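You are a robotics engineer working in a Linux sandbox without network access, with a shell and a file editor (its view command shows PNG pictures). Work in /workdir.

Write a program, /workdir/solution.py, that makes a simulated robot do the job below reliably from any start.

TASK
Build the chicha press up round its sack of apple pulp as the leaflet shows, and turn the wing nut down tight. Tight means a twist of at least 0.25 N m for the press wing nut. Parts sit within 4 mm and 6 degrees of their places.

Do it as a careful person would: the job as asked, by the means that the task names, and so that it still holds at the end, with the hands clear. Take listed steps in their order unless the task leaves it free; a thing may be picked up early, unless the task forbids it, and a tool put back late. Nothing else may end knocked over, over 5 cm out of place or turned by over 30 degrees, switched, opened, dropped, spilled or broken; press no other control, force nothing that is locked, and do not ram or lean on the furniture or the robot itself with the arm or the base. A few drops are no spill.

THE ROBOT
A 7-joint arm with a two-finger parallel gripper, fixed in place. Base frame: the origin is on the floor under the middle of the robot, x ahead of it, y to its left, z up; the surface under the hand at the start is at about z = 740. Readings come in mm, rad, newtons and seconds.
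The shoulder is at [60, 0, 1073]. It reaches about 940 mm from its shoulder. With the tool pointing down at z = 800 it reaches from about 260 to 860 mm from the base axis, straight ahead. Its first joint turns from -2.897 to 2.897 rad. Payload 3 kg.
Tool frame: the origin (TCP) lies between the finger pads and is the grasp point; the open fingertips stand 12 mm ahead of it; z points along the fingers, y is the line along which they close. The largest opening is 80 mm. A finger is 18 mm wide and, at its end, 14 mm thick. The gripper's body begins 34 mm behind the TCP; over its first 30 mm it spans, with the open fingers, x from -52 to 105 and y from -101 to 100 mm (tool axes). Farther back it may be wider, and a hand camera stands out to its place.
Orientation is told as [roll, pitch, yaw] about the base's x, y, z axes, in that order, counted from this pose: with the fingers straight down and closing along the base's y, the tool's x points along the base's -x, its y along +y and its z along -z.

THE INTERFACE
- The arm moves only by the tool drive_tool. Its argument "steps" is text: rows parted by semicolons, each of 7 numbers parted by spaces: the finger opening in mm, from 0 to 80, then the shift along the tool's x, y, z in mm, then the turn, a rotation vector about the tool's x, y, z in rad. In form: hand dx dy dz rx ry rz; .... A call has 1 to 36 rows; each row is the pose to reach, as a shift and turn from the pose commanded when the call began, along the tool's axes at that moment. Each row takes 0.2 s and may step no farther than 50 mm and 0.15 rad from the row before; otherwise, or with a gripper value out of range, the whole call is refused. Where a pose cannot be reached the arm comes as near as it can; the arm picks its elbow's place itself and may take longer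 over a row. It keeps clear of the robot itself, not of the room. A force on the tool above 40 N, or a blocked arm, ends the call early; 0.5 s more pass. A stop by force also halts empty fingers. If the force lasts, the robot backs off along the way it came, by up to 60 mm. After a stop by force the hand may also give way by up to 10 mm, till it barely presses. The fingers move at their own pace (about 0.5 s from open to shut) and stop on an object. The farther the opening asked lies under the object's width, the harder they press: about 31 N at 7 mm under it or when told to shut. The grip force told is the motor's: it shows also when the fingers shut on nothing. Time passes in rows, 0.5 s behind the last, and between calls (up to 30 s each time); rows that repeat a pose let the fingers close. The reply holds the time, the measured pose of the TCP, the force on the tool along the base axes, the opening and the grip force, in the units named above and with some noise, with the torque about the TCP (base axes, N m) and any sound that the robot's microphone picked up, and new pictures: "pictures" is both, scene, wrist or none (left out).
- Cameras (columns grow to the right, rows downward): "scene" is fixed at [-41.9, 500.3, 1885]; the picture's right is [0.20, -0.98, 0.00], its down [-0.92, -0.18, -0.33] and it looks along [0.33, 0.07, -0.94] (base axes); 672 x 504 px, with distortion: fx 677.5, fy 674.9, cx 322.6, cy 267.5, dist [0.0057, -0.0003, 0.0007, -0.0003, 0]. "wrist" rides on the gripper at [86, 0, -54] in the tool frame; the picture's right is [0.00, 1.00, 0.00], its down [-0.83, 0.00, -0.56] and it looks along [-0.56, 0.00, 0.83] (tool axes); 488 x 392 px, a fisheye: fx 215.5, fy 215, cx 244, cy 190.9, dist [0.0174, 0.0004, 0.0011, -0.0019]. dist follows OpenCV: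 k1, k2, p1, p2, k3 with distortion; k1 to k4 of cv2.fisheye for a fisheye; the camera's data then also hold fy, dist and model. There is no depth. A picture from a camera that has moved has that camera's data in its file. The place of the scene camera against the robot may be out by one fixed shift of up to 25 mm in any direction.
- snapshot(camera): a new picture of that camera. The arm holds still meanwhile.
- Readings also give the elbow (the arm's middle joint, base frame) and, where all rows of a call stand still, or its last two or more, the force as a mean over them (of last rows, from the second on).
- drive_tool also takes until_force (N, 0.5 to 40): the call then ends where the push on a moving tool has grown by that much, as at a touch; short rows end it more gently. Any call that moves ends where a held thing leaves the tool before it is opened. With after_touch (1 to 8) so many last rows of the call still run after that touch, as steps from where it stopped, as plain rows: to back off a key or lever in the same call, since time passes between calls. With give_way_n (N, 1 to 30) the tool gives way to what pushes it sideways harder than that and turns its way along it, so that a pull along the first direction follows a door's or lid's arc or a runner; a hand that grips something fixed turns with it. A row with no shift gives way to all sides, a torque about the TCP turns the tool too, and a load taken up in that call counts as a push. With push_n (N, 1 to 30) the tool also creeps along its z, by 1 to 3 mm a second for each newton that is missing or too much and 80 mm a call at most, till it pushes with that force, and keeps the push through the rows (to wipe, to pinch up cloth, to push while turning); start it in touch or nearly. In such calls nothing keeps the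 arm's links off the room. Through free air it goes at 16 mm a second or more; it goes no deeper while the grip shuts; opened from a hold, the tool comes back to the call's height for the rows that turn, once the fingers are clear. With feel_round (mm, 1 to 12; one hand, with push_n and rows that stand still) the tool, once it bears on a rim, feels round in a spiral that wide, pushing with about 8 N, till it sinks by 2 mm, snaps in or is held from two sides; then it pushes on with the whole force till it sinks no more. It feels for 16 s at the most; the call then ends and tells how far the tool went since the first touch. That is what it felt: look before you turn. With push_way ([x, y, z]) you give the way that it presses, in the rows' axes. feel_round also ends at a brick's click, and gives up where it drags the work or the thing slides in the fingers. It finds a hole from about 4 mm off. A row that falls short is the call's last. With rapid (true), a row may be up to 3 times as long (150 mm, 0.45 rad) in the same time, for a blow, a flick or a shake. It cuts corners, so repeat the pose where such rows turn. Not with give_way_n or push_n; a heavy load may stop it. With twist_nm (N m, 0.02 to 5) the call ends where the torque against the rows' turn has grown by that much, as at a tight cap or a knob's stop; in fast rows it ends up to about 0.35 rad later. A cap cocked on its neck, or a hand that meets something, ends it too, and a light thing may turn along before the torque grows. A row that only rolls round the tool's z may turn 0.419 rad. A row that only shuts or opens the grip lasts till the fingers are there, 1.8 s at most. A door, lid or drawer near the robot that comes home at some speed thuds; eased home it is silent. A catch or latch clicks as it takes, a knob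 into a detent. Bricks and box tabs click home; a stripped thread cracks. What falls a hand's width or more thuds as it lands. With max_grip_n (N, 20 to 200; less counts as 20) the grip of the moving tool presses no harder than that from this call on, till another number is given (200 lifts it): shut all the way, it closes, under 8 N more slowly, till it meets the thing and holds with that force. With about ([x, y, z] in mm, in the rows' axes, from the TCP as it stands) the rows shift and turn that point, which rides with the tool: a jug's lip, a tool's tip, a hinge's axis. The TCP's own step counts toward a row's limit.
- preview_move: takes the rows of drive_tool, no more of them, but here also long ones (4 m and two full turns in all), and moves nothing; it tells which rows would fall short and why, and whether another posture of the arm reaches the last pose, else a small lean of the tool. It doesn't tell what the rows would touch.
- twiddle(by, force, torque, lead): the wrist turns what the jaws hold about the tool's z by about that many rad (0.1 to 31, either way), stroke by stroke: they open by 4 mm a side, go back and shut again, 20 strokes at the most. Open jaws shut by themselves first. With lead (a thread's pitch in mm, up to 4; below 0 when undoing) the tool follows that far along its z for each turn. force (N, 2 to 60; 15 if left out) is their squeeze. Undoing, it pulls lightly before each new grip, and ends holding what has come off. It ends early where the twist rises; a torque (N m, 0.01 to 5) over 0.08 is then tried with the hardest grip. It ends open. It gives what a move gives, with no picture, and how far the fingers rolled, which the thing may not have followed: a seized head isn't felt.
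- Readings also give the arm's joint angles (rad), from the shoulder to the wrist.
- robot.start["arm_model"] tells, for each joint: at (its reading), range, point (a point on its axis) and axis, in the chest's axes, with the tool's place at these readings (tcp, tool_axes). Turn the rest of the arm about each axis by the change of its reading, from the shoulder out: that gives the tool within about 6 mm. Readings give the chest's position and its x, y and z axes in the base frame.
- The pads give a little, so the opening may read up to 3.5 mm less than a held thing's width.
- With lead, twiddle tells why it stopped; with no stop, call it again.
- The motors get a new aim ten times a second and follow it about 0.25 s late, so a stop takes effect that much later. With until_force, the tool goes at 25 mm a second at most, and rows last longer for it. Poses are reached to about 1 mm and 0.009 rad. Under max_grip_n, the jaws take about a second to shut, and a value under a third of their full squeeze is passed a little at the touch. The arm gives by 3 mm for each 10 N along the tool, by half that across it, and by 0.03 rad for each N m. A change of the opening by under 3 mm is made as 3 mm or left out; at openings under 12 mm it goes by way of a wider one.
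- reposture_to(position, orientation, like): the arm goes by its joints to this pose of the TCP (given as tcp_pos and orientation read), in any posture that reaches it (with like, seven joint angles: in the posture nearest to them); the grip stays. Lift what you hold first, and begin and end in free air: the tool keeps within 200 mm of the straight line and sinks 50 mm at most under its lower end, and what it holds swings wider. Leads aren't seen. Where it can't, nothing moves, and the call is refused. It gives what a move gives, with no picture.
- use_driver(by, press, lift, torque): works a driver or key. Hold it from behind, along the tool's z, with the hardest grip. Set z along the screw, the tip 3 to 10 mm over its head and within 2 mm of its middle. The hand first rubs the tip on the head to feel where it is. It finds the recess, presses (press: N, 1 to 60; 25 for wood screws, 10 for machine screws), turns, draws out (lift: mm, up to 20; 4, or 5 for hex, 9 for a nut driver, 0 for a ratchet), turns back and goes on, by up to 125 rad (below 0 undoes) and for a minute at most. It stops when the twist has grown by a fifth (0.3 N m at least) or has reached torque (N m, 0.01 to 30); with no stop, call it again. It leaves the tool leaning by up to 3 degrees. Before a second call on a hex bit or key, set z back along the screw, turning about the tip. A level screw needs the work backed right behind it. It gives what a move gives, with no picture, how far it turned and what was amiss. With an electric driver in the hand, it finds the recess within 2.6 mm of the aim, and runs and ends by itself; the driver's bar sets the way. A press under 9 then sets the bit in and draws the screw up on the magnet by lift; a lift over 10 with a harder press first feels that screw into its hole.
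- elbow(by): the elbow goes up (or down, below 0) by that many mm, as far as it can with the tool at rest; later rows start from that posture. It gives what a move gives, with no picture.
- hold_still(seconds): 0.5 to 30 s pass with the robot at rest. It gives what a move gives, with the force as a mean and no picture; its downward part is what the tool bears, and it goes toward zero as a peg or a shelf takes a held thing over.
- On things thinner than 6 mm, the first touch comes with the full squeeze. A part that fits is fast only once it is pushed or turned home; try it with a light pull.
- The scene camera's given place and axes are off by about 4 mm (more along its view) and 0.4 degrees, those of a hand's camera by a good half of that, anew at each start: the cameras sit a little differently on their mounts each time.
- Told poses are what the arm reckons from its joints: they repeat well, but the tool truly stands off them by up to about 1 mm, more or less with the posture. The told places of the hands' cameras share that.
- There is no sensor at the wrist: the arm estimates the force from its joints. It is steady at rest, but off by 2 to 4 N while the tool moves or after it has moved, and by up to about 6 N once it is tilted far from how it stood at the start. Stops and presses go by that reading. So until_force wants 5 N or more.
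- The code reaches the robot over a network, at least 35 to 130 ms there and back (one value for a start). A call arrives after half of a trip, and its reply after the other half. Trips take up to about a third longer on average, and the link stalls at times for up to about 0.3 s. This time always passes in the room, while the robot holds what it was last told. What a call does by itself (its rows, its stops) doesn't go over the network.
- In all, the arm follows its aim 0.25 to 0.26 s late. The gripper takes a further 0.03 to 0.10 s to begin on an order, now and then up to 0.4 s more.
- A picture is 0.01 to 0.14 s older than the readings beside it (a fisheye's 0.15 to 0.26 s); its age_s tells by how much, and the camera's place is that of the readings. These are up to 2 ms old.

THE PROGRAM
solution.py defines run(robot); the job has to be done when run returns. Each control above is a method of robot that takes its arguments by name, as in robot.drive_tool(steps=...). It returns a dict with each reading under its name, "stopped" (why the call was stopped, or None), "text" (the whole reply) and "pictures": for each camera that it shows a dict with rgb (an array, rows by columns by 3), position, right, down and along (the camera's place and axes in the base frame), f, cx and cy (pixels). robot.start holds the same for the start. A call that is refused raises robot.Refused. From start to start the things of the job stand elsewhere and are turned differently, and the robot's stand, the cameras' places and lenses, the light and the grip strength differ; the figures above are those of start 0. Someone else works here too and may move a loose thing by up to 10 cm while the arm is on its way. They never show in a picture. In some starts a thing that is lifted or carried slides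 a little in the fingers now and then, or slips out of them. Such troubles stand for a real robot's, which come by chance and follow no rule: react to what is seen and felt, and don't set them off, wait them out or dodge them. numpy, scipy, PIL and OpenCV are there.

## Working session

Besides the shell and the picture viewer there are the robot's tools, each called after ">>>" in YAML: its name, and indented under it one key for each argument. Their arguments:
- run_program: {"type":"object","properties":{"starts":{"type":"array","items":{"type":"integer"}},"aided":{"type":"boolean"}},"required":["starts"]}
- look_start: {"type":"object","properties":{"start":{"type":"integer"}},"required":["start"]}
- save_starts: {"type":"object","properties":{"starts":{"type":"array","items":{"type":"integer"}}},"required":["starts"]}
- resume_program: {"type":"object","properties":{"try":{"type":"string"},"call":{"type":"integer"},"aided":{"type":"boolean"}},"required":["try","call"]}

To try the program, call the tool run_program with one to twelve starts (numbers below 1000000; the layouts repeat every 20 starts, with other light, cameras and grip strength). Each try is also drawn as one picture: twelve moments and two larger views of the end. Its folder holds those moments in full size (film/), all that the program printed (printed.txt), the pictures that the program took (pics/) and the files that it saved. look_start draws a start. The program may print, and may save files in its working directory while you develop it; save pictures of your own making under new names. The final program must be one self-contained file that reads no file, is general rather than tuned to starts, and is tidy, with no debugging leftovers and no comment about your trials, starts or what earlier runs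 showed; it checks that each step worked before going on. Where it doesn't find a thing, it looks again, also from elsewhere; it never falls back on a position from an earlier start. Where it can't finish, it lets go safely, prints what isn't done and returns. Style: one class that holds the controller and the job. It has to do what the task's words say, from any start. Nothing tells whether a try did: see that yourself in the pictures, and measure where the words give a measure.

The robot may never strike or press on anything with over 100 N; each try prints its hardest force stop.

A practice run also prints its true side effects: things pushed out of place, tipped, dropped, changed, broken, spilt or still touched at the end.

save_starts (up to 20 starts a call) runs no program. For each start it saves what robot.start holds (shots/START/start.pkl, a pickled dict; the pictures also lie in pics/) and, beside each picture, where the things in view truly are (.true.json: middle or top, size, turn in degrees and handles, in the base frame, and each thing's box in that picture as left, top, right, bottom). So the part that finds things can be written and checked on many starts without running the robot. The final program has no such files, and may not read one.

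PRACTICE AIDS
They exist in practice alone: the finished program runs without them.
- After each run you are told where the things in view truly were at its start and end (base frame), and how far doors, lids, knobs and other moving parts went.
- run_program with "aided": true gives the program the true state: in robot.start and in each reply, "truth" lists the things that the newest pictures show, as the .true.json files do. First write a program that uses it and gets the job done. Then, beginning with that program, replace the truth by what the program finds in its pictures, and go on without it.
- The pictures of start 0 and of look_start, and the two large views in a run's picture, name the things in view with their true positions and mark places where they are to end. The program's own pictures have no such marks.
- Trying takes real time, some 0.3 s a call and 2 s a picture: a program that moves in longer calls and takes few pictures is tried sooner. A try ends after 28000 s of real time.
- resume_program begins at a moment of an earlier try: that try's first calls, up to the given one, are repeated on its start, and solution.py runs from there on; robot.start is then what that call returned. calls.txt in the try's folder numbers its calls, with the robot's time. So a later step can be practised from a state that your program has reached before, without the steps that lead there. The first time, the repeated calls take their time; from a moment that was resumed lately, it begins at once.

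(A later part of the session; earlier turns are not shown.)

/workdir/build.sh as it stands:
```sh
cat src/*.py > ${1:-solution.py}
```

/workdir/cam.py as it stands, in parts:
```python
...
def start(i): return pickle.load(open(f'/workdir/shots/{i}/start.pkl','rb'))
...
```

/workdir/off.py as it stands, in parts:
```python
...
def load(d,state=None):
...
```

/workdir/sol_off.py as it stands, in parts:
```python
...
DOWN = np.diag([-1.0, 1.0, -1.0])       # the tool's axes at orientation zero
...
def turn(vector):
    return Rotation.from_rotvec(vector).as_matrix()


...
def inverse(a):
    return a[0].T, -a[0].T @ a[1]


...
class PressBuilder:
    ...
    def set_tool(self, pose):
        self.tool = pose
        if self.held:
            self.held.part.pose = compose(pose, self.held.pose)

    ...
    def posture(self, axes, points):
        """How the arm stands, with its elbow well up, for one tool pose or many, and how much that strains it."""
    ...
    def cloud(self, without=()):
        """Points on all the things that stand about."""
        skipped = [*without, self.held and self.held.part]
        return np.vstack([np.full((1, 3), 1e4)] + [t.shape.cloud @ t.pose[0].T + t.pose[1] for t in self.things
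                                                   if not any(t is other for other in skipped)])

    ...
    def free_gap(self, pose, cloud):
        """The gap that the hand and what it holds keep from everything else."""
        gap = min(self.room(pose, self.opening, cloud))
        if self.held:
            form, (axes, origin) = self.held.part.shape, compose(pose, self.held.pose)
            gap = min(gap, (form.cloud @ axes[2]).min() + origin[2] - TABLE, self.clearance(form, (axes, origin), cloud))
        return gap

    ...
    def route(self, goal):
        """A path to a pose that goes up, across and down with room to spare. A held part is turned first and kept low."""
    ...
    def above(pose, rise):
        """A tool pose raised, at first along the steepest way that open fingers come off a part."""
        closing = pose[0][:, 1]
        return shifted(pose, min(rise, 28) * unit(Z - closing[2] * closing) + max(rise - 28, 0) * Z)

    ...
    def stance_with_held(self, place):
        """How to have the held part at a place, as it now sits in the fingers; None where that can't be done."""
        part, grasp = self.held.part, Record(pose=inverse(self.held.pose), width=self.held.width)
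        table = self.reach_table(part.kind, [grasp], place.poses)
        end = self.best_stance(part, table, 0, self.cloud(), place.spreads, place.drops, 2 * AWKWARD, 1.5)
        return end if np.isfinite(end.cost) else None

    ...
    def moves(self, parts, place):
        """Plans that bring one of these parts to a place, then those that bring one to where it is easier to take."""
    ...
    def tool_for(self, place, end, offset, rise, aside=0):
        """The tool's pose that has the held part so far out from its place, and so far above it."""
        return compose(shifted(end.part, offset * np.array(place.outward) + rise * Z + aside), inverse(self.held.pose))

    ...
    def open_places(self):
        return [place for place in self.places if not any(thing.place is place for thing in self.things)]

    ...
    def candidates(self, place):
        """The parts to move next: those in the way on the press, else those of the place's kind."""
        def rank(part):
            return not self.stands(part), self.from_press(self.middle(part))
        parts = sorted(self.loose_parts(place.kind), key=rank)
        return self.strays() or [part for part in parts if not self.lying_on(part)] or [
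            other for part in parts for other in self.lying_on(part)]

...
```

```bash
cd /workdir && sed -n 136,212p runs/028_start114/log.txt | cut -c1-200 | grep -v '!!'; sed -n 262,290p runs/028_start114/calls.txt | cut -c1-300; ls runs/028_start114 runs/028_start114/film
```

```text
   seat fit stave True [ 2.2 -0.8  0.2] [-0.3 -0.4  0.3] edges 0.77 
   seated, calls 1  true [('stave', array([ 0.7,  0. , -0.5]), 63.0, 0)]
PICK hoop [860.8 168.1 749.5]  cost 5.9 w18 open 31 tilt 40/40 drop 1 call 263 t 551.6 cpu 122
   track [-2.3 -0.3  0. ] [ 0.  -0.  -1.5] rate 0.73  true [(' hoop', array([ 2.5,  1.2, -0.5]), -37.0, 0)]
   track [0.4 0.4 0. ] [-0.   0.   2.3] rate 0.71  true [(' hoop', array([ 2.1,  0.8, -0.5]), -37.0, 0)]
   hold [-1.7 -0.1 -2.5] [ 2.1 -0.1 -0.9] rate 0.83 call 272  true [(' hoop', array([ 1.7, -0.4, -0.3]), -32.0, 1)]
   held at 17.8 joints [ 0.1  1.   0.   1.5  0.1 -0.1 -3.2]
     call 273 drive_tool stopped in row 13: the arm was blocked; the commanded pose is now the  [] F [0.5, 0.7, -3.3]
RECOVER held True 17.8 at [734.1 214.9 833.8] call 273
  set aside call 274
     call 275 drive_tool stopped in row 6: the force on the tool passed its limit at 40 N (the  [] F [-1.1, 1.3, -5.0]
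RECOVER held True 17.8 at [733.2 208.1 835.5] call 275
  set aside call 276
     call 277 drive_tool stopped in row 6: the arm was blocked; the commanded pose is now the m [] F [1.1, 0.2, -4.4]
RECOVER held True 17.8 at [727.6 201.2 844.8] call 277
  set aside call 278
     call 279 drive_tool stopped in row 7: the force on the tool passed its limit at 40 N (the  [] F [-0.7, -0.4, -5.3]
RECOVER held True 17.8 at [719.6 190.7 833.5] call 279
     call 280 drive_tool stopped in row 2: the arm was blocked; the commanded pose is now the m [] F [0.2, 0.7, -4.0]
  set aside call 280
     call 281 drive_tool stopped in row 4: the arm was blocked; the commanded pose is now the m [] F [-0.2, 1.5, -3.7]
RECOVER held True 17.8 at [718.9 191.2 837.1] call 281
     call 282 drive_tool stopped in row 2: the arm was blocked; the commanded pose is now the m [] F [0.1, 1.6, -4.4]
  set aside call 282
     call 283 drive_tool stopped in row 4: the arm was blocked; the commanded pose is now the m [] F [0.1, 2.8, -4.4]
RECOVER held True 17.8 at [717.6 188.7 838.5] call 283
     call 284 drive_tool stopped in row 2: the arm was blocked; the commanded pose is now the m [] F [-3.7, 10.8, -9.4]
  set aside call 284
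     call 285 drive_tool stopped in row 8: the arm was blocked (forearm on something outside);  [] F [-1.0, 0.6, -3.3]
RECOVER held True 17.8 at [715.2 185.5 847.9] call 285
  set aside call 286
   (posture) [ 0.5  0.2 -0.8 -0.   0.9  0.5 -0.1] 288
   hold [-0.1  0.1 -0.1] [-0.1  0.1 -0.2] rate 0.80 call 289  true [(' hoop', array([ 1. ,  0.7, -0.5]), 11.0, 1)]
     call 291 drive_tool stopped in row 9: the force on the tool changed by as much as was aske [] F [0.2, 0.5, -1.4]
   open 23 at [850.5 150.7 756. ] F [0.2, 0.5, -1.4] call 291
   put True call 293  true [(' hoop', array([ 1.3,  1.2, -0.5]), 11.0, 0)]
   (posture) [ 0.7  0.3 -1.2 -0.   0.8  0.2 -0.4] 294
   rested [ 0.2  0.6  0.   1.2 -0.   1.3  1.6] 2
 inspect [715.2 185.5 770. ] before: missing  | low []
   (posture) [-0.7  0.2  0.8 -0.  -0.7  0.1  0.4] 302
   -> missing  | low [] call 303
   (posture) [-0.7  0.2  0.9 -0.  -0.5  0.1  0.3] 304
   rested [ 0.3  0.4 -0.   1.5 -0.   1.2 -2.9] 2
PICK hoop [796.7 193.8 749.5]  cost 6.1 w18 open 31 tilt 40/40 drop 1 call 305 t 645.4 cpu 133
   track [-0.2  2.2  0. ] [0.  0.  1.1] rate 0.67  true [(' hoop', array([ 1.5, -1. , -0.5]), 11.0, 0)]
262 551.6 s drive_tool
263 551.6 s snapshot
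264 561.2 s drive_tool
265 561.3 s snapshot
266 564.3 s drive_tool
267 564.3 s snapshot
268 566.3 s drive_tool
269 567.3 s drive_tool
270 568.4 s drive_tool
271 570.0 s drive_tool
272 570.1 s snapshot
273 574.4 s drive_tool
274 576.5 s drive_tool
275 579.4 s drive_tool
276 581.5 s drive_tool
277 584.2 s drive_tool
278 586.3 s drive_tool
279 589.0 s drive_tool
280 589.8 s drive_tool
281 592.0 s drive_tool
282 592.9 s drive_tool
283 595.0 s drive_tool
284 595.9 s drive_tool
285 599.3 s drive_tool
286 601.5 s drive_tool
287 606.1 s drive_tool
288 610.5 s drive_tool
289 610.5 s snapshot
290 611.6 s drive_tool
runs/028_start114:
calls.txt
end_0614.pkl
exam_0333.pkl
exam_0363.pkl
exam_0392.pkl
exam_0422.pkl
exam_0450.pkl
film
film.png
log.txt
pics
printed.txt
rec_0234.pkl
rec_0273.pkl
rec_0275.pkl
rec_0277.pkl
rec_0279.pkl
rec_0281.pkl
rec_0283.pkl
rec_0285.pkl
solution.py
state_0050.pkl
state_0072.pkl
state_0091.pkl
state_0110.pkl
state_0132.pkl
state_0154.pkl
state_0174.pkl
state_0191.pkl
state_0208.pkl
state_0226.pkl
state_0244.pkl
state_0263.pkl
state_0305.pkl
state_0333.pkl
state_0363.pkl
state_0392.pkl
state_0422.pkl
state_0450.pkl
state_0466.pkl
state_0483.pkl
state_0588.pkl
truth.pkl

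runs/028_start114/film:
00_0s.png
01_30s.png
02_103s.png
03_155s.png
04_227s.png
05_288s.png
06_412s.png
07_509s.png
08_708s.png
09_880s.png
10_1142s.png
11_1262s.png
```

```bash
cd /workdir && cat off.py
```

```text
import subprocess,importlib,sys
import os
if not os.environ.get('NOBUILD'): subprocess.run(['bash','/workdir/build.sh','/workdir/sol_off.py'],cwd='/workdir')
import sol_off as S
from sol_off import *
import cam,pickle,glob,time
from cam import save
np.set_printoptions(precision=2,suppress=True,linewidth=170)
SH=S.shapes()
def blank():
    b=object.__new__(S.PressBuilder); b.shapes=SH; b.held=None; b.lens=(np.array([[0,1,0],[-.827,0,-.5623],[-.5623,0,.827]]).T,np.array([85.8,0,-53.9])); b.opening=80.; b.mount=np.zeros(6); b.white=np.array([-.04,-.05]); b.things=[]; b.mishaps=[]; b.nooks=[]; b.views=[]; b.random=np.random.default_rng(0); return b
def tool_of(c):
    A=cam.axes(c); M=np.array([[0,1,0],[-.827,0,-.5623],[-.5623,0,.827]]); R=A.T@M
    return R,np.array(c['position'])-R@[85.8,0,-53.9]
def views_of(b,d): return [b.make_view(c,tool_of(c)) for c in (cam.loadpic(f) for f in sorted(glob.glob(f'/workdir/runs/{d}/pics/*wrist.png')))]
def draw(b,v,things,box=None,k=2,blind=False,r=1):
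    x,y,w,h=box or (0,0,v.rgb.shape[1],v.rgb.shape[0]); x=max(0,min(x,v.rgb.shape[1]-w)); y=max(0,min(y,v.rgb.shape[0]-h))
    im=v.rgb.copy()
    if blind: im[v.blind>0]//=2
    im=cv2.resize(im[y:y+h,x:x+w],None,fx=k,fy=k,interpolation=cv2.INTER_CUBIC); im=np.clip((im/255.)**.7*280,0,255).astype(np.uint8)
    for t in things:
        for u,w_ in b.visible_edges(v,t)[1]: cv2.circle(im,(int(((u-x+.5)*k-.5)*8),int(((w_-y+.5)*k-.5)*8)),int(8*r),(0,255,255),-1,cv2.LINE_AA,3)
    return im
def zoom(b,v,t,w=130,h=100,k=4):
    u=b.project(v,t.shape.cloud.mean(0)@t.pose[0].T+t.pose[1]).astype(int); return draw(b,v,[t],(u[0]-w//2,u[1]-h//2,w,h),k)
def sheet(ims,n,name='a.png'):
    ims=list(ims)+[ims[0]*0]*(-len(ims)%n); save(name,np.vstack([np.hstack(ims[k:k+n]) for k in range(0,len(ims),n)]))
KIND={'oak stave':'stave','press block':'block','half plate':'plate','iron hoop':'hoop','thrust washer':'washer','press wing nut':'nut'}
def true_things(b,T):
    out=[]
    for t in T:
        k=KIND.get(t['name'])
        if not k or t['tilt']: continue
        R=turn(np.radians(t['yaw'])*Z); c=np.array(t['centre'],float); z=t['foot_top_z'][0]
        c[2]=z+{'stave':57.5,'block':22.5,'washer':6}.get(k,0)
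        if k=='plate': c-=R@Y*28
        out.append(b.thing(k,(R,c)))
    return out
def survey_dir(i):
    return '005_start17' if i==17 else sorted(d.split('/')[-1] for d in glob.glob(f'/workdir/runs/01[01]_start{i}'))[-1]
def survey(i):
    b=blank(); s=cam.start(i); b.shoulder=np.array([60,0,1073.]); b.roll_range=[-3.648,2.077]; b.views=views_of(b,survey_dir(i)); b.balance_white(b.views[1:4],b.views[2].tool[1]); 
    for v in b.views: b.update_view(v)
    return b
GR=S.grasps()
def scene(i):
    """true upright parts + detected rest"""
    b=blank(); b.grasps=GR; b.shoulder=np.array([60,0,1073.]); b.roll_range=[-3.648,2.077]
    _,T=pickle.load(open(f'/workdir/v/s{i}.pkl','rb')); tr=cam.truth(i); b.things=true_things(b,tr)
    for k,p in T:
        x=b.thing(k,p)
        if k in('press','rack','leaflet','nut') or k=='stave' and abs(p[0][2,2])<.95: b.things.append(x)
        if k=='press': b.press=x
    b.seen_on_table=[b.middle(t)[:2] for t in b.things if t.kind!='leaflet']; b.places=b.lay_out()
    return b
def load(d,state=None):
    f=sorted(glob.glob(f'/workdir/runs/{d}/state_*.pkl')); f=f[0] if state is None else (f[state] if isinstance(state,int) else glob.glob(f'/workdir/runs/{d}/*_{state}.pkl')[0])
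    st=pickle.load(open(f,'rb')); b=blank(); b.grasps=GR
    b.mount,b.white,b.lens,b.shoulder,b.roll_range,b.seen_on_table=st['mount'],st['white'],st['lens'],st['shoulder'],st['roll_range'],st['seen']
    for k,p,pl,sc in st['things']:
        if k=='washer' and not st.get('v'): p=p[0],p[1]+6*p[0][:,2]
        t=b.thing(k,p); t.place,t.score,t.doubtful=pl,sc,False; b.things.append(t)
        if k=='press': b.press=t
    b.places=b.lay_out()
    for t in b.things: t.place=min((q for q in b.places if q.kind==t.kind),key=lambda q:b.misfit(t,q)) if t.place else None
    return b
def pics(d): return sorted(glob.glob(f'/workdir/runs/{d}/pics/*wrist.png'),key=lambda f:int(f.split('/')[-1].split('_')[0]))
def view(b,f,opening=80.):
    c=cam.loadpic(f); b.opening=opening; return b.make_view(c,compose(camera_pose(c),inverse(b.lens)))
def top(b,size=260,k=.75,label=''):
    P=b.press.pose; n=int(2*size*k); im=np.full((n,n,3),235,np.uint8)
    col=dict(press=(200,60,60),rack=(200,200,150),stave=(210,140,20),block=(120,50,20),plate=(230,190,60),hoop=(50,50,50),washer=(90,120,200),nut=(255,0,120),leaflet=(180,180,180))
    f=lambda p:(int(n/2+p[1]*k),int(n/2+p[0]*k))
    pts=[(p[2],f(p),col[t.kind]) for t in b.things for p in ((t.shape.cloud@t.pose[0].T+t.pose[1])-P[1])@P[0]]
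    for z,q,c in sorted(pts): cv2.circle(im,q,2,tuple(int(x*(1-z/400)) for x in c),-1)
    s=(b.shoulder-P[1])@P[0]; cv2.line(im,f(unit(s*[1,1,0])*200),f(unit(s*[1,1,0])*260),(0,160,0),2); cv2.putText(im,label,(5,20),0,.6,(0,0,0),2); cv2.rectangle(im,(0,0),(n-1,n-1),(0,0,0))
    return im
def pic_of(d,call):
    """picture file taken by this call (a snapshot)"""
    n=[int(l.split()[0]) for l in open(f'/workdir/runs/{d}/calls.txt') if l.split()[-1]=='snapshot']
    f=pics(d); f=f[len(f)-len(n):] if len(f)>=len(n) else f
    return f[n.index(call)-len(n)]
from scipy.spatial import ConvexHull
_HULL={}
def hull_com(kind):
    if kind not in _HULL:
        f=SH[kind]; g=np.random.default_rng(0).uniform(f.cloud.min(0),f.cloud.max(0),(200000,3)); g=g[np.min([gap_to(s,g) for s in f.solids],0)<0]
        c=np.vstack([outline(s,1.5)[0][:,:3] for s in f.solids]); _HULL[kind]=c[ConvexHull(c).vertices]-g.mean(0),g.mean(0)
    return _HULL[kind]
def topple(kind,pose):
    """quasi-static rest on the table"""
    h,com=hull_com(kind); R=pose[0]; at=R@com+pose[1]; rg=np.random.default_rng(0)
    for step in (.03,)*120+(.01,)*30+(.002,)*40+(.0004,)*30:
        a=rg.uniform(0,6.3)+np.arange(48)*np.pi/24; T=np.concatenate([[R],turn(step*np.c_[np.cos(a),np.sin(a),0*a])@R]); R=T[(-(T[:,2]@h.T).min(1)).argmin()]
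    k=abs(R[2]).argmax()
    if abs(R[2,k])>.9995: R=turn(np.cross(R[:,k]*np.sign(R[2,k]),Z))@R
    return R,np.r_[(at-R@com)[:2],TABLE-(h@R[2]).min()-R[2]@com]
tl=lambda p: np.degrees(np.arccos(min(1,-p[0][2,2])))
ptl=lambda p: np.degrees(np.arccos(np.clip(p[0][2,2],-1,1)))
def ladder(b,pl,out,n_max=6):
    b.take_stock=b.tour=lambda *k:None
    for n in range(n_max):
        parts=b.candidates(pl); pl.limit=AWKWARD+(0 if pl.kind=='nut' else 2*n)
        if not parts: out.append(pl.kind+':none'); return False
        t1=time.time(); p=next(b.moves(parts,pl),None)
        if p is None:
            s=next(filter(None,(b.plan_shove(x,pl) for x in parts)),None)
            if s:
                x=s.part; out.append('%s SHOVE(%s tilt %d %.0fs)'%(x.kind,(s.shift@b.press.pose[0])[:2].round(),tl(s.start),time.time()-t1)); b.nooks.append(b.middle(x)); x.pose=shifted(x.pose,s.shift); continue
            p=next(b.moves(b.neighbours(parts),pl),None)
        if p is None: x=parts[0]; out.append(x.kind+' STUCK'); x.pose=pl.poses[0]; x.place=pl; return False
        x=p.part; x.pose=p.end.part
        if p.place is pl:
            x.place=pl; out.append('%s%.0f(t%d w%d d%.0f)'%(pl.kind[0],p.cost,tl(p.end.tool),p.grasp.width,p.end.drop) if p.cost>8 or n else 'f' if p.grasp.width==11 else '%.0f'%p.end.drop); return True
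        lv='L' if p.start.opening-p.grasp.width>14 else ''
        if p.place.tilted:
            x.pose=topple(x.kind,x.pose); out.append('%s TIP%s(%.0f w%d t%d,%d %d->%d %.0fs)'%(x.kind,lv,p.cost,p.grasp.width,tl(p.start.tool),tl(p.end.tool),ptl(p.end.part),ptl(x.pose),time.time()-t1))
        else: out.append('%s PARK%s(%.0f w%d t%d,%d z%.0f %.0fs)'%(x.kind,lv,p.cost,p.grasp.width,tl(p.start.tool),tl(p.end.tool),abs(x.pose[0][2,2]),time.time()-t1))
    out.append('LOOP'); x.pose=pl.poses[0]; x.place=pl
    return False
```

```bash
cd /workdir && export OMP_NUM_THREADS=1 OPENBLAS_NUM_THREADS=1 && cat dev_h.py && cat > t54.py <<'E'
from off import *
d='028_start114'
b=load(d,'0263'); pl=b.open_places()[0]; print(pl.kind)
p=next(b.moves(b.candidates(pl),pl)); x=p.part; x.pose=p.start.part
b.held=Record(part=x,pose=inverse(p.grasp.pose),width=p.grasp.width); b.opening=18
b.set_tool(b.above(p.start.tool,50)); b.joints=b.posture(*b.tool).joints
print('press',b.press.pose[1]); print(b.tool[1],b.joints)
end=b.stance_with_held(pl); goal=b.tool_for(pl,end,*pl.way[0]); cloud=b.cloud()
for k,q in enumerate(b.route(goal)):
    P=b.posture(*q); print(k,q[1],'z',q[0][:,2],'gap %.0f'%b.free_gap(q,cloud),P.joints,'str %.1f'%P.strain,P.balls[[0,2,4]].round().tolist())
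E
python t54.py
```

```text
def run(robot):
    try:
        b = _resume(_Count(robot), '/workdir/runs/025_start58/state_0272.pkl'); _N[0] = 288
        hoop = b.loose_parts('hoop')[0]; place = b.open_places()[0]; hoop.pose = place.poses[0]; hoop.place = place
        b.check_seats(hoop)
        b.centre_hoop(hoop)
        b.tighten(b.assemble('nut')); b.withdraw(); L('END', _N[0], b.reply['time'])
    except Exception:
        L(_tb.format_exc())
hoop
press [536.67 353.77 740.  ]
[862.36  99.32 807.16] [ 0.12  1.02  0.    1.48  0.01 -0.06 -3.14]
0 [862.36  99.32 807.16] z [ 0.64  0.07 -0.77] gap 25 [ 0.12  1.02  0.    1.48  0.01 -0.06 -3.14] str 0.0 [[663.0, 75.0, 909.0], [602.0, 134.0, 981.0], [527.0, 60.0, 1094.0]]
1 [862.36  99.32 807.16] z [ 0.64  0.07 -0.77] gap 25 [ 0.12  1.02  0.    1.48  0.01 -0.06 -3.03] str 0.0 [[663.0, 75.0, 909.0], [602.0, 134.0, 981.0], [527.0, 60.0, 1094.0]]
2 [862.36  99.32 807.16] z [ 0.64  0.07 -0.77] gap 25 [ 0.12  1.02  0.    1.48  0.01 -0.06 -2.92] str 0.0 [[663.0, 75.0, 909.0], [602.0, 134.0, 981.0], [527.0, 60.0, 1094.0]]
3 [862.36  99.32 807.16] z [ 0.64  0.07 -0.77] gap 25 [ 0.12  1.02  0.    1.48  0.01 -0.06 -2.81] str 0.0 [[663.0, 75.0, 909.0], [602.0, 134.0, 981.0], [527.0, 60.0, 1094.0]]
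4 [862.36  99.32 807.16] z [ 0.64  0.07 -0.77] gap 25 [ 0.12  1.02  0.    1.48  0.01 -0.06 -2.7 ] str 0.0 [[663.0, 75.0, 909.0], [602.0, 134.0, 981.0], [527.0, 60.0, 1094.0]]
5 [862.36  99.32 807.16] z [ 0.64  0.07 -0.77] gap 25 [ 0.12  1.02  0.    1.48  0.01 -0.06 -2.59] str 0.0 [[663.0, 75.0, 909.0], [602.0, 134.0, 981.0], [527.0, 60.0, 1094.0]]
6 [862.36  99.32 807.16] z [ 0.64  0.07 -0.77] gap 25 [ 0.12  1.02  0.    1.48  0.01 -0.06 -2.48] str 0.0 [[663.0, 75.0, 909.0], [602.0, 134.0, 981.0], [527.0, 60.0, 1094.0]]
7 [862.36  99.32 807.16] z [ 0.64  0.07 -0.77] gap 25 [ 0.12  1.02  0.    1.48  0.01 -0.06 -2.37] str 0.0 [[663.0, 75.0, 909.0], [602.0, 134.0, 981.0], [527.0, 60.0, 1094.0]]
8 [862.36  99.32 832.16] z [ 0.64  0.07 -0.77] gap 25 [ 0.12  0.96  0.    1.52  0.01 -0.03 -2.26] str 0.0 [[663.0, 75.0, 934.0], [600.0, 134.0, 1005.0], [523.0, 59.0, 1115.0]]
9 [862.36  99.32 832.16] z [ 0.64  0.07 -0.77] gap 25 [ 0.12  0.96  0.    1.52  0.01 -0.03 -2.15] str 0.0 [[663.0, 75.0, 934.0], [600.0, 134.0, 1005.0], [523.0, 59.0, 1115.0]]
10 [862.36  99.32 832.16] z [ 0.64  0.07 -0.77] gap 25 [ 0.12  0.96  0.    1.52  0.01 -0.03 -2.04] str 0.0 [[663.0, 75.0, 934.0], [600.0, 134.0, 1005.0], [523.0, 59.0, 1115.0]]
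11 [862.36  99.32 832.16] z [ 0.64  0.07 -0.77] gap 25 [ 0.12  0.96  0.    1.52  0.01 -0.03 -1.93] str 0.0 [[663.0, 75.0, 934.0], [600.0, 134.0, 1005.0], [523.0, 59.0, 1115.0]]
12 [848.08 121.62 832.16] z [ 0.59  0.08 -0.81] gap 25 [ 0.16  0.92  0.    1.55  0.02  0.03 -1.85] str 0.0 [[657.0, 95.0, 947.0], [592.0, 151.0, 1017.0], [516.0, 76.0, 1128.0]]
13 [833.2  143.15 832.16] z [ 0.53  0.08 -0.84] gap 25 [ 0.17  0.89  0.    1.58 -0.17  0.11 -1.63] str 0.0 [[653.0, 101.0, 960.0], [578.0, 153.0, 1024.0], [512.0, 76.0, 1140.0]]
14 [817.74 163.91 832.16] z [ 0.48  0.07 -0.88] gap 25 [ 0.2   0.86  0.    1.6  -0.18  0.18 -1.55] str 0.0 [[647.0, 120.0, 972.0], [570.0, 169.0, 1035.0], [505.0, 89.0, 1150.0]]
15 [801.75 183.87 807.16] z [ 0.42  0.06 -0.9 ] gap 25 [ 0.23  0.88  0.    1.6  -0.18  0.23 -1.47] str 0.0 [[641.0, 138.0, 958.0], [564.0, 186.0, 1022.0], [504.0, 105.0, 1140.0]]
16 [785.24 203.02 832.16] z [ 0.36  0.05 -0.93] gap 25 [ 0.27  0.8   0.    1.63 -0.19  0.34 -1.39] str 0.0 [[636.0, 157.0, 994.0], [554.0, 200.0, 1055.0], [492.0, 116.0, 1169.0]]
17 [768.27 221.35 832.16] z [ 0.31  0.03 -0.95] gap 25 [ 0.3   0.78  0.    1.64 -0.2   0.42 -1.31] str 0.0 [[630.0, 176.0, 1004.0], [546.0, 215.0, 1064.0], [486.0, 128.0, 1177.0]]
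18 [750.85 238.84 832.16] z [ 0.25  0.01 -0.97] gap 25 [ 0.33  0.77  0.    1.64 -0.21  0.5  -1.22] str 0.0 [[624.0, 195.0, 1013.0], [538.0, 231.0, 1073.0], [480.0, 140.0, 1184.0]]
19 [733.04 255.5  862.16] z [ 0.19 -0.01 -0.98] gap 25 [ 0.37  0.7   0.    1.65 -0.22  0.63 -1.14] str 0.0 [[618.0, 213.0, 1051.0], [528.0, 244.0, 1107.0], [468.0, 148.0, 1212.0]]
20 [714.85 271.31 907.16] z [ 0.14 -0.04 -0.99] gap 25 [ 0.42  0.62  0.    1.64  0.01  0.77 -1.21] str 0.0 [[606.0, 244.0, 1102.0], [515.0, 280.0, 1153.0], [438.0, 186.0, 1248.0]]
21 [696.34 286.26 912.16] z [ 0.08 -0.07 -0.99] gap 25 [ 0.45  0.61  0.    1.63 -0.    0.86 -1.12] str 0.0 [[600.0, 262.0, 1114.0], [506.0, 295.0, 1163.0], [431.0, 197.0, 1255.0]]
22 [677.52 300.34 957.16] z [ 0.03 -0.11 -0.99] gap 25 [ 0.49  0.55  0.    1.59 -0.03  1.03 -1.04] str 0.0 [[593.0, 281.0, 1165.0], [493.0, 307.0, 1206.0], [415.0, 202.0, 1287.0]]
23 [658.44 313.57 957.16] z [-0.02 -0.14 -0.99] gap 25 [ 0.52  0.55  0.    1.57 -0.04  1.11 -0.96] str 0.0 [[586.0, 300.0, 1170.0], [485.0, 322.0, 1209.0], [410.0, 213.0, 1289.0]]
24 [639.13 325.92 957.16] z [-0.07 -0.18 -0.98] gap 22 [ 0.55  0.55  0.    1.55 -0.06  1.19 -0.87] str 0.0 [[579.0, 318.0, 1174.0], [476.0, 336.0, 1212.0], [405.0, 224.0, 1291.0]]
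25 [619.62 337.4  957.16] z [-0.11 -0.22 -0.97] gap 25 [ 0.58  0.56  0.    1.53 -0.08  1.27 -0.79] str 0.0 [[571.0, 337.0, 1177.0], [467.0, 349.0, 1213.0], [400.0, 234.0, 1291.0]]
26 [613.53 342.2  982.16] z [-0.13 -0.25 -0.96] gap 25 [ 0.6   0.55  0.    1.48 -0.09  1.36 -0.74] str 0.0 [[570.0, 345.0, 1203.0], [464.0, 354.0, 1235.0], [396.0, 235.0, 1305.0]]
27 [607.39 346.9  982.16] z [-0.15 -0.27 -0.95] gap 25 [ 0.61  0.57  0.    1.45 -0.1   1.41 -0.7 ] str 0.0 [[570.0, 354.0, 1204.0], [463.0, 361.0, 1234.0], [397.0, 240.0, 1303.0]]
28 [607.54 352.86 982.16] z [-0.18 -0.29 -0.94] gap 25 [ 0.62  0.6   0.    1.39 -0.12  1.47 -0.66] str 0.0 [[576.0, 365.0, 1204.0], [468.0, 369.0, 1233.0], [402.0, 246.0, 1299.0]]
29 [607.16 358.87 982.16] z [-0.2  -0.31 -0.93] gap 25 [ 0.62  0.64  0.    1.32 -0.13  1.53 -0.62] str 0.0 [[581.0, 375.0, 1205.0], [473.0, 377.0, 1231.0], [408.0, 252.0, 1293.0]]
30 [598.37 386.61 987.16] z [-0.23 -0.36 -0.9 ] gap 25 [ 0.67  0.74  0.    1.14 -0.17  1.67 -0.53] str 0.0 [[582.0, 411.0, 1210.0], [473.0, 406.0, 1230.0], [413.0, 273.0, 1281.0]]
31 [ 576.06  411.83 1032.16] z [-0.23 -0.39 -0.89] gap 25 [ 0.72  0.76  0.    1.   -0.22  1.84 -0.49] str 0.8 [[564.0, 441.0, 1255.0], [454.0, 426.0, 1263.0], [400.0, 286.0, 1298.0]]
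32 [ 546.03  424.32 1032.16] z [-0.23 -0.42 -0.88] gap 25 [ 0.76  0.71  0.    1.08 -0.21  1.84 -0.45] str 0.0 [[538.0, 458.0, 1254.0], [429.0, 438.0, 1266.0], [382.0, 297.0, 1304.0]]
33 [ 521.37  423.38 1032.16] z [-0.24 -0.45 -0.86] gap 25 [ 0.79  0.66  0.    1.18 -0.21  1.83 -0.4 ] str 0.0 [[517.0, 462.0, 1254.0], [409.0, 440.0, 1268.0], [367.0, 298.0, 1313.0]]
34 [ 499.41  413.42 1032.16] z [-0.25 -0.48 -0.84] gap 25 [ 0.81  0.59  0.    1.29 -0.2   1.82 -0.36] str 0.0 [[499.0, 458.0, 1253.0], [393.0, 435.0, 1272.0], [354.0, 294.0, 1322.0]]
35 [ 492.08  407.45 1007.16] z [-0.27 -0.5  -0.82] gap 25 [ 0.81  0.59  0.    1.35 -0.19  1.79 -0.31] str 0.0 [[497.0, 457.0, 1226.0], [391.0, 435.0, 1251.0], [354.0, 297.0, 1310.0]]
36 [485.62 400.55 962.16] z [-0.29 -0.52 -0.81] gap 25 [ 0.81  0.62  0.    1.42 -0.18  1.72 -0.27] str 0.0 [[495.0, 456.0, 1180.0], [391.0, 437.0, 1213.0], [358.0, 304.0, 1285.0]]
37 [482.97 397.12 957.16] z [-0.3  -0.54 -0.79] gap 25 [ 0.81  0.64  0.    1.41 -0.19  1.74 -0.23] str 0.0 [[497.0, 458.0, 1173.0], [393.0, 439.0, 1207.0], [361.0, 306.0, 1280.0]]
38 [480.53 393.55 957.16] z [-0.32 -0.56 -0.77] gap 24 [ 0.81  0.65  0.    1.4  -0.19  1.78 -0.19] str 0.0 [[500.0, 460.0, 1171.0], [396.0, 440.0, 1205.0], [364.0, 307.0, 1277.0]]
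39 [480.53 393.55 957.16] z [-0.32 -0.56 -0.77] gap 24 [ 0.81  0.65  0.    1.4  -0.19  1.78 -0.19] str 0.0 [[500.0, 460.0, 1171.0], [396.0, 440.0, 1205.0], [364.0, 307.0, 1277.0]]
40 [480.53 393.55 931.16] z [-0.32 -0.56 -0.77] gap 7 [ 0.81  0.68  0.    1.42 -0.18  1.73 -0.19] str 0.0 [[500.0, 460.0, 1145.0], [397.0, 442.0, 1183.0], [366.0, 312.0, 1261.0]]
41 [480.53 393.55 931.16] z [-0.32 -0.56 -0.77] gap 7 [ 0.81  0.68  0.    1.42 -0.18  1.73 -0.19] str 0.0 [[500.0, 460.0, 1145.0], [397.0, 442.0, 1183.0], [366.0, 312.0, 1261.0]]
```

```bash
cd /workdir; grep -l "elbow(" *.py src_bak*/*.py | head; grep -c "posture" runs/028*/log.txt; grep -h "posture" runs/028*/log.txt | head -80
```

```text
dev_b.py
dev_survey.py
old_survey_solution.py
runs/028_start103/log.txt:24
runs/028_start107/log.txt:60
runs/028_start109/log.txt:56
runs/028_start111/log.txt:27
runs/028_start112/log.txt:13
runs/028_start113/log.txt:61
runs/028_start114/log.txt:14
runs/028_start116/log.txt:30
runs/028_start117/log.txt:15
runs/028_start118/log.txt:18
runs/028_start60/log.txt:21
runs/028_start88/log.txt:24
   (posture) [ 0.6 -0.1 -0.6 -0.  -0.3  0.   0.3] 1
   (posture) [ 0.7 -0.1 -0.7 -0.  -0.3  0.   0.2] 7
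   (posture) [ 0.9 -0.1 -0.9 -0.  -0.3  0.   0.3] 9
   (posture) [ 1.2 -0.2 -1.2 -0.  -0.3  0.   0.2] 11
   (posture) [ 1.5 -0.3 -1.4 -0.  -0.4  0.1  0.3] 13
   (posture) [ 1.  -0.1 -1.  -0.  -0.3  0.   0.2] 16
   (posture) [ 1.  -0.  -1.  -0.  -0.1  0.   0.1] 18
   (posture) [ 0.9 -0.3 -0.8 -0.1 -0.7  0.3  0.6] 20
   (posture) [-0.5 -0.1  0.6 -0.   0.6  0.  -0.4] 112
   (posture) [ 1.3 -0.9 -1.6 -0.1 -1.4  0.7  0.9] 305
   (posture) [ 1.7 -0.6 -1.6 -0.  -0.7  0.2  0.5] 314
   (posture) [ 1.1 -0.1 -1.1 -0.  -0.3  0.   0.2] 322
   (posture) [ 1.3 -0.3 -1.3 -0.  -0.5  0.1  0.3] 324
   (posture) [ 1.5 -0.5 -1.4 -0.  -0.7  0.2  0.5] 326
   (posture) [ 1.5 -0.8 -1.4 -0.1 -0.9  0.4  0.7] 328
   (posture) [ 1.6 -1.  -1.4 -0.1 -1.1  0.6  0.8] 330
   (posture) [ 1.4 -0.8 -1.2 -0.1 -1.   0.5  0.8] 332
   (posture) [-0.8 -0.1  0.8 -0.   0.3  0.  -0.2] 374
   (posture) [-0.8 -0.1  0.8 -0.   0.2  0.  -0.1] 384
   (posture) [-1.  -0.1  0.9 -0.   0.2  0.  -0.2] 386
   (posture) [-1.2 -0.2  1.1 -0.   0.3  0.  -0.2] 388
   (posture) [-1.4 -0.4  1.3 -0.   0.6  0.1 -0.4] 390
   (posture) [-1.5 -0.6  1.4 -0.1  0.8  0.3 -0.6] 392
   (posture) [-1.4 -0.5  1.2 -0.   0.7  0.2 -0.5] 394
   (posture) [-0.6  0.   0.6 -0.  -0.2  0.   0.1] 38
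   (posture) [-0.8  0.   0.8 -0.  -0.1  0.   0.1] 40
   (posture) [-0.8  0.1  0.8 -0.  -0.3  0.1  0.2] 62
   (posture) [-0.9 -0.   0.9 -0.   0.   0.  -0. ] 72
   (posture) [ 0.9 -0.  -0.9  0.  -0.   0.   0. ] 161
   (posture) [ 0.8 -0.1 -0.8 -0.  -0.3  0.1  0.2] 180
   (posture) [ 1.  -0.2 -0.9 -0.  -0.3  0.   0.3] 188
   (posture) [-0.9 -0.   0.9 -0.   0.1  0.1 -0.1] 198
   (posture) [-0.9  0.1  0.9 -0.  -0.4  0.1  0.3] 207
   (posture) [-0.7 -0.1  0.7 -0.   0.2  0.  -0.2] 215
   (posture) [-0.8  0.2  0.9 -0.  -0.7  0.   0.4] 223
   (posture) [-0.9  0.   0.9  0.  -0.1 -0.   0. ] 232
   (posture) [-0.6  0.1  0.7  0.  -0.3 -0.1  0.2] 253
   (posture) [-0.7 -0.   0.7 -0.   0.1  0.  -0.1] 279
   (posture) [-0.6 -0.   0.6  0.   0.   0.  -0. ] 289
   (posture) [-0.7 -0.   0.7  0.   0.   0.  -0. ] 291
   (posture) [-0.7 -0.   0.7  0.   0.   0.  -0. ] 293
   (posture) [-0.7 -0.   0.7 -0.   0.   0.  -0. ] 295
   (posture) [-0.9 -0.   0.9 -0.   0.1  0.  -0.1] 297
   (posture) [-0.9  0.1  0.9 -0.  -0.2  0.   0.1] 324
   (posture) [-1.  -0.   1.  -0.   0.1  0.  -0.1] 333
   (posture) [-0.9 -0.   0.9 -0.   0.1  0.  -0. ] 335
   (posture) [-0.8 -0.   0.8  0.   0.1  0.  -0. ] 337
   (posture) [-0.7 -0.   0.7 -0.   0.1  0.  -0. ] 339
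   (posture) [-0.7 -0.   0.7 -0.   0.1  0.  -0. ] 341
   (posture) [-1.5  0.6  1.6 -0.1 -0.8  0.2  0.5] 357
   (posture) [-1.6  0.8  1.7 -0.1 -0.8  0.3  0.6] 365
   (posture) [-1.6  0.5  1.7 -0.  -0.6  0.1  0.4] 367
   (posture) [-1.8  0.2  1.8 -0.  -0.3  0.   0.2] 369
   (posture) [-1.9  0.1  1.9 -0.  -0.1  0.   0.1] 371
   (posture) [-2.   0.2  2.  -0.  -0.1  0.   0.1] 373
   (posture) [-2.3 -1.   2.3 -0.   0.6  0.1 -0.4] 375
   (posture) [-2.3 -0.2  2.3 -0.   0.1  0.  -0.1] 386
   (posture) [-2.4  0.1  2.4  0.  -0.1  0.   0. ] 394
   (posture) [-2.3  0.1  2.3 -0.  -0.1  0.   0.1] 396
   (posture) [-2.3  0.1  2.3 -0.  -0.1  0.   0. ] 398
   (posture) [-2.3  0.1  2.3 -0.  -0.   0.   0. ] 400
   (posture) [-2.4  0.1  2.4  0.  -0.1  0.   0. ] 402
   (posture) [-2.6 -1.7  2.4 -0.   0.5  0.2 -0.2] 404
   (posture) [-2.  -0.   2.   0.  -0.1  0.   0.1] 413
   (posture) [-1.7  0.6  1.4 -0.1 -1.2  0.4  0.8] 419
   (posture) [-1.7  0.3  1.7 -0.  -0.4  0.1  0.3] 427
   (posture) [-1.5  0.9  1.7 -0.1 -0.9  0.4  0.7] 438
   (posture) [-1.5  1.1  1.7 -0.1 -1.   0.5  0.7] 448
   (posture) [-1.5  1.1  1.8 -0.1 -1.1  0.5  0.7] 456
   (posture) [-1.5  1.1  1.8 -0.1 -1.1  0.5  0.7] 464
   (posture) [-1.5  1.2  1.8 -0.1 -1.1  0.6  0.7] 474
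   (posture) [-1.5  1.2  1.8 -0.1 -1.1  0.6  0.8] 482
   (posture) [-1.5  1.2  1.8 -0.1 -1.1  0.6  0.8] 490
   (posture) [-1.5  1.2  1.8 -0.1 -1.1  0.6  0.8] 498
   (posture) [-1.5  1.2  1.8 -0.1 -1.1  0.6  0.8] 506
   (posture) [-1.5  1.2  1.8 -0.1 -1.1  0.6  0.8] 514
   (posture) [-1.5  1.2  1.8 -0.1 -1.2  0.6  0.8] 523
   (posture) [-1.5  1.2  1.8 -0.1 -1.2  0.6  0.8] 531
   (posture) [-1.5  1.3  1.8 -0.1 -1.2  0.6  0.8] 539
   (posture) [-1.4  1.3  1.8 -0.1 -1.1  0.6  0.8] 554
```

```bash
cd /workdir && cat > solution.py <<'E'
import pickle
def run(robot):
    s = robot.start
    print(s['text'])
    r = robot.snapshot(camera='scene')
    r = robot.hold_still(seconds=0.5)
    print(r['joint angles'], r['elbow'], r['tcp_pos'], r['orientation'])
    for by in (60, 60):
        r = robot.elbow(by=by)
        print(r['text'])
    r = robot.snapshot(camera='scene')
E
```

```text
(no output)
```

>>> resume_program:
  try: "028_start114"
  call: 273
  aided: true

```text
start 114: the program ran to its end; ended at 578 s after 5 calls; force stops 0; side effects: press hoop is still touched; picture: runs/029_start114/film.png
truly, at the start (base frame, mm): oak stave middle [402.0, 243.0, 797.0], turned -93.0 degrees; oak stave middle [510.0, 561.0, 797.0], turned -101.0 degrees; oak stave middle [215.0, 524.0, 797.0], turned 134.0 degrees; oak stave middle [563.0, 494.0, 797.0], turned 16.0 degrees; oak stave middle [420.0, 653.0, 797.0], turned 117.0 degrees; oak stave middle [444.0, 461.0, 797.0], turned -118.0 degrees; oak stave middle [347.0, 424.0, 777.0], turned 47.0 degrees; oak stave middle [375.0, 400.0, 774.0], turned -121.0 degrees; oak stave middle [589.0, 552.0, 797.0], turned 162.0 degrees; oak stave middle [614.0, 466.0, 797.0], turned -42.0 degrees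; iron hoop middle [861.0, 169.0, 749.0], turned -37.0 degrees; half plate middle [543.0, 161.0, 755.0], turned -161.0 degrees; press block middle [680.0, 422.0, 762.0], turned 143.0 degrees; half plate middle [733.0, -63.0, 755.0], turned -27.0 degrees; press block middle [620.0, 19.0, 762.0], turned -103.0 degrees; thrust washer middle [438.0, 238.0, 746.0], turned -42.0 degrees
truly, at the end (base frame, mm): oak stave middle [582.0, 398.0, 847.0], turned 135.0 degrees; oak stave middle [474.0, 344.0, 847.0], turned -81.0 degrees; oak stave middle [527.0, 291.0, 847.0], turned 171.0 degrees; oak stave middle [547.0, 417.0, 847.0], turned -8.0 degrees; oak stave middle [492.0, 309.0, 847.0], turned 135.0 degrees; oak stave middle [508.0, 411.0, 847.0], turned -153.0 degrees; oak stave middle [594.0, 325.0, 847.0], turned 63.0 degrees; oak stave middle [566.0, 297.0, 847.0], turned -153.0 degrees; oak stave middle [600.0, 364.0, 847.0], turned -81.0 degrees; oak stave middle [480.0, 382.0, 847.0], turned 63.0 degrees; iron hoop middle [770.0, 273.0, 839.0], turned -69.0 degrees; half plate middle [543.0, 161.0, 755.0], turned -161.0 degrees; press block middle [680.0, 422.0, 762.0], turned 143.0 degrees; half plate middle [733.0, -63.0, 755.0], turned -27.0 degrees; press block middle [620.0, 19.0, 762.0], turned -103.0 degrees; press wing nut middle [715.0, 84.0, 754.0], turned -50.0 degrees
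time: 574.4
tcp_pos: [734.0, 215.0, 833.7]
orientation: [-0.178, 0.445, 2.53]
contact_force: [0.5, 0.7, -3.3]
wrist_torque: [0.0, 0.16, -0.05]
grip_width: 17.8
grip_force: 41.5
joint angles: [0.92, 0.831, -0.597, 1.843, 0.452, 0.225, -2.428]
elbow: [266.1, 194.0, 1236.0]
joints allow a turn about the tool's z of: [4.887, -2.269]
the forearm leant on something, up to 70 N
chest position: [0.1, 0.0, 1072.9]
chest axes: [[1.0, 0.0001, -0.0001], [-0.0001, 1.0, 0.0], [0.0001, 0.0, 1.0]]
stops so far: 1
stopped in row 13: the arm was blocked; the commanded pose is now the measured one
[0.92, 0.827, -0.597, 1.845, 0.45, 0.225, -2.428] [266.1, 194.0, 1236.0] [733.8, 214.9, 834.8] [-0.178, 0.445, 2.532]
time: 577.1
tcp_pos: [734.6, 214.0, 834.9]
orientation: [-0.18, 0.442, 2.527]
contact_force: [0.1, 1.6, -4.0]
wrist_torque: [-0.13, 0.12, -0.03]
grip_width: 17.8
grip_force: 42.1
joint angles: [0.56, 0.71, -0.278, 1.85, -0.375, 0.216, -1.834]
elbow: [296.9, 122.0, 1260.9]
out of reach, approached as far as the arm can: row 1
chest position: [0.1, 0.0, 1072.9]
chest axes: [[1.0, -0.0001, -0.0001], [0.0001, 1.0, 0.0], [0.0001, 0.0, 1.0]]
stops so far: 1
time: 578.0
tcp_pos: [734.4, 214.4, 834.6]
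orientation: [-0.18, 0.442, 2.527]
contact_force: [0.0, 1.9, -4.0]
wrist_torque: [-0.15, 0.11, -0.04]
grip_width: 17.8
grip_force: 42.2
joint angles: [0.562, 0.71, -0.279, 1.85, -0.374, 0.216, -1.834]
elbow: [296.9, 122.0, 1260.9]
out of reach, approached as far as the arm can: row 1
chest position: [0.1, 0.0, 1072.9]
chest axes: [[1.0, 0.0, -0.0001], [0.0, 1.0, 0.0], [0.0001, 0.0, 1.0]]
stops so far: 1
```

```bash
cd /workdir && export OMP_NUM_THREADS=1 OPENBLAS_NUM_THREADS=1 && grep -n "def start" -A4 cam.py; cat > fk.py <<'E'
from off import *
def fk(M,q,chest):
    pts=[np.array(p,float) for p in M['point']]; ax=[np.array(a,float) for a in M['axis']]; tcp=np.array(M['tcp'],float); R=np.array(M['tool_axes'],float)
    for i in range(7):
        T=turn(ax[i]*(q[i]-M['at'][i])); o=pts[i].copy()
        for j in range(i+1,7): pts[j]=T@(pts[j]-o)+o; ax[j]=T@ax[j]
        tcp=T@(tcp-o)+o
    return np.array(pts)+chest,np.array(ax),tcp+chest
if __name__=='__main__':
    s=cam.start(14); M=s['arm_model']; print(M)
    P,A,t=fk(M,[0.92, 0.831, -0.597, 1.843, 0.452, 0.225, -2.428],np.array([0,0,1073.]))
    print(P,A,t)
    b=load('028_start114','0273'); tool=(Rotation.from_euler('xyz',[-0.178, 0.445, 2.53]).as_matrix()@DOWN,np.array([734,215,833.7]))
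    p=b.posture(*tool); print(p.joints,p.balls)
E
python fk.py; ls runs/029_start114/pics
```

```text
37:def start(i): return pickle.load(open(f'/workdir/shots/{i}/start.pkl','rb'))
38-def truth(i):
39-    T={}
40-    for c in ['scene','wrist']:
41-        for t in json.load(open(f'/workdir/shots/{i}/pics/000_{c}.true.json'))['things']: T[(t['name'],tuple(t['centre']))]=t
{'at': [1.28893, -0.18727, 0.01431, 2.18952, 0.00297, 1.13953, 1.30202], 'range': [[-2.86234, 2.86234], [-1.72788, 1.72788], [-2.86234, 2.86234], [0.10472, 3.03687], [-2.86234, 2.86234], [-0.57596, 3.12414], [-3.64774, 2.07694]], 'point': [[60.0, 0.0, 0.0], [60.0, 0.0, 0.0], [43.6, -56.5, 310.5], [65.0, 21.7, 325.8], [166.7, 391.3, 240.2], [166.7, 391.3, 240.2], [190.0, 476.1, 133.2]], 'axis': [[0.0, 0.0, 1.0], [-0.9606, 0.2781, 0.0], [-0.0518, -0.1789, 0.9825], [-0.9644, 0.2646, -0.0027], [0.2414, 0.8757, -0.4182], [-0.9641, 0.2657, 0.0], [0.0, -0.0002, -1.0]], 'slides': [False, False, False, False, False, False, False], 'tcp': [190.0, 476.1, 33.2], 'tool_axes': [[-1.0, 0.0002, 0.0], [0.0002, 1.0, -0.0002], [0.0, -0.0002, -1.0]]}
[[  60.      0.   1073.  ]
 [  60.      0.   1073.  ]
 [ 201.37  185.75 1286.03]
 [ 266.11  194.22 1235.58]
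 [ 563.29  220.63  980.12]
 [ 563.29  220.63  980.12]
 [ 689.38  224.79  922.97]] [[ 0.    0.    1.  ]
 [-0.8   0.61  0.  ]
 [ 0.45  0.59  0.67]
 [-0.43  0.8  -0.42]
 [ 0.64 -0.06 -0.77]
 [-0.11  0.98 -0.16]
 [ 0.45 -0.1  -0.89]] [734.29 214.95 834.17]
[ 0.3   0.69  0.    1.82 -0.66  0.26 -1.64] [[ 592.56  163.89 1000.96]
 [ 539.85  207.04  969.57]
 [ 494.91  190.7  1046.47]
 [ 517.49  148.6  1105.99]
 [ 459.75  136.83 1186.78]]
311_scene.json
311_scene.png
315_scene.json
315_scene.png
```

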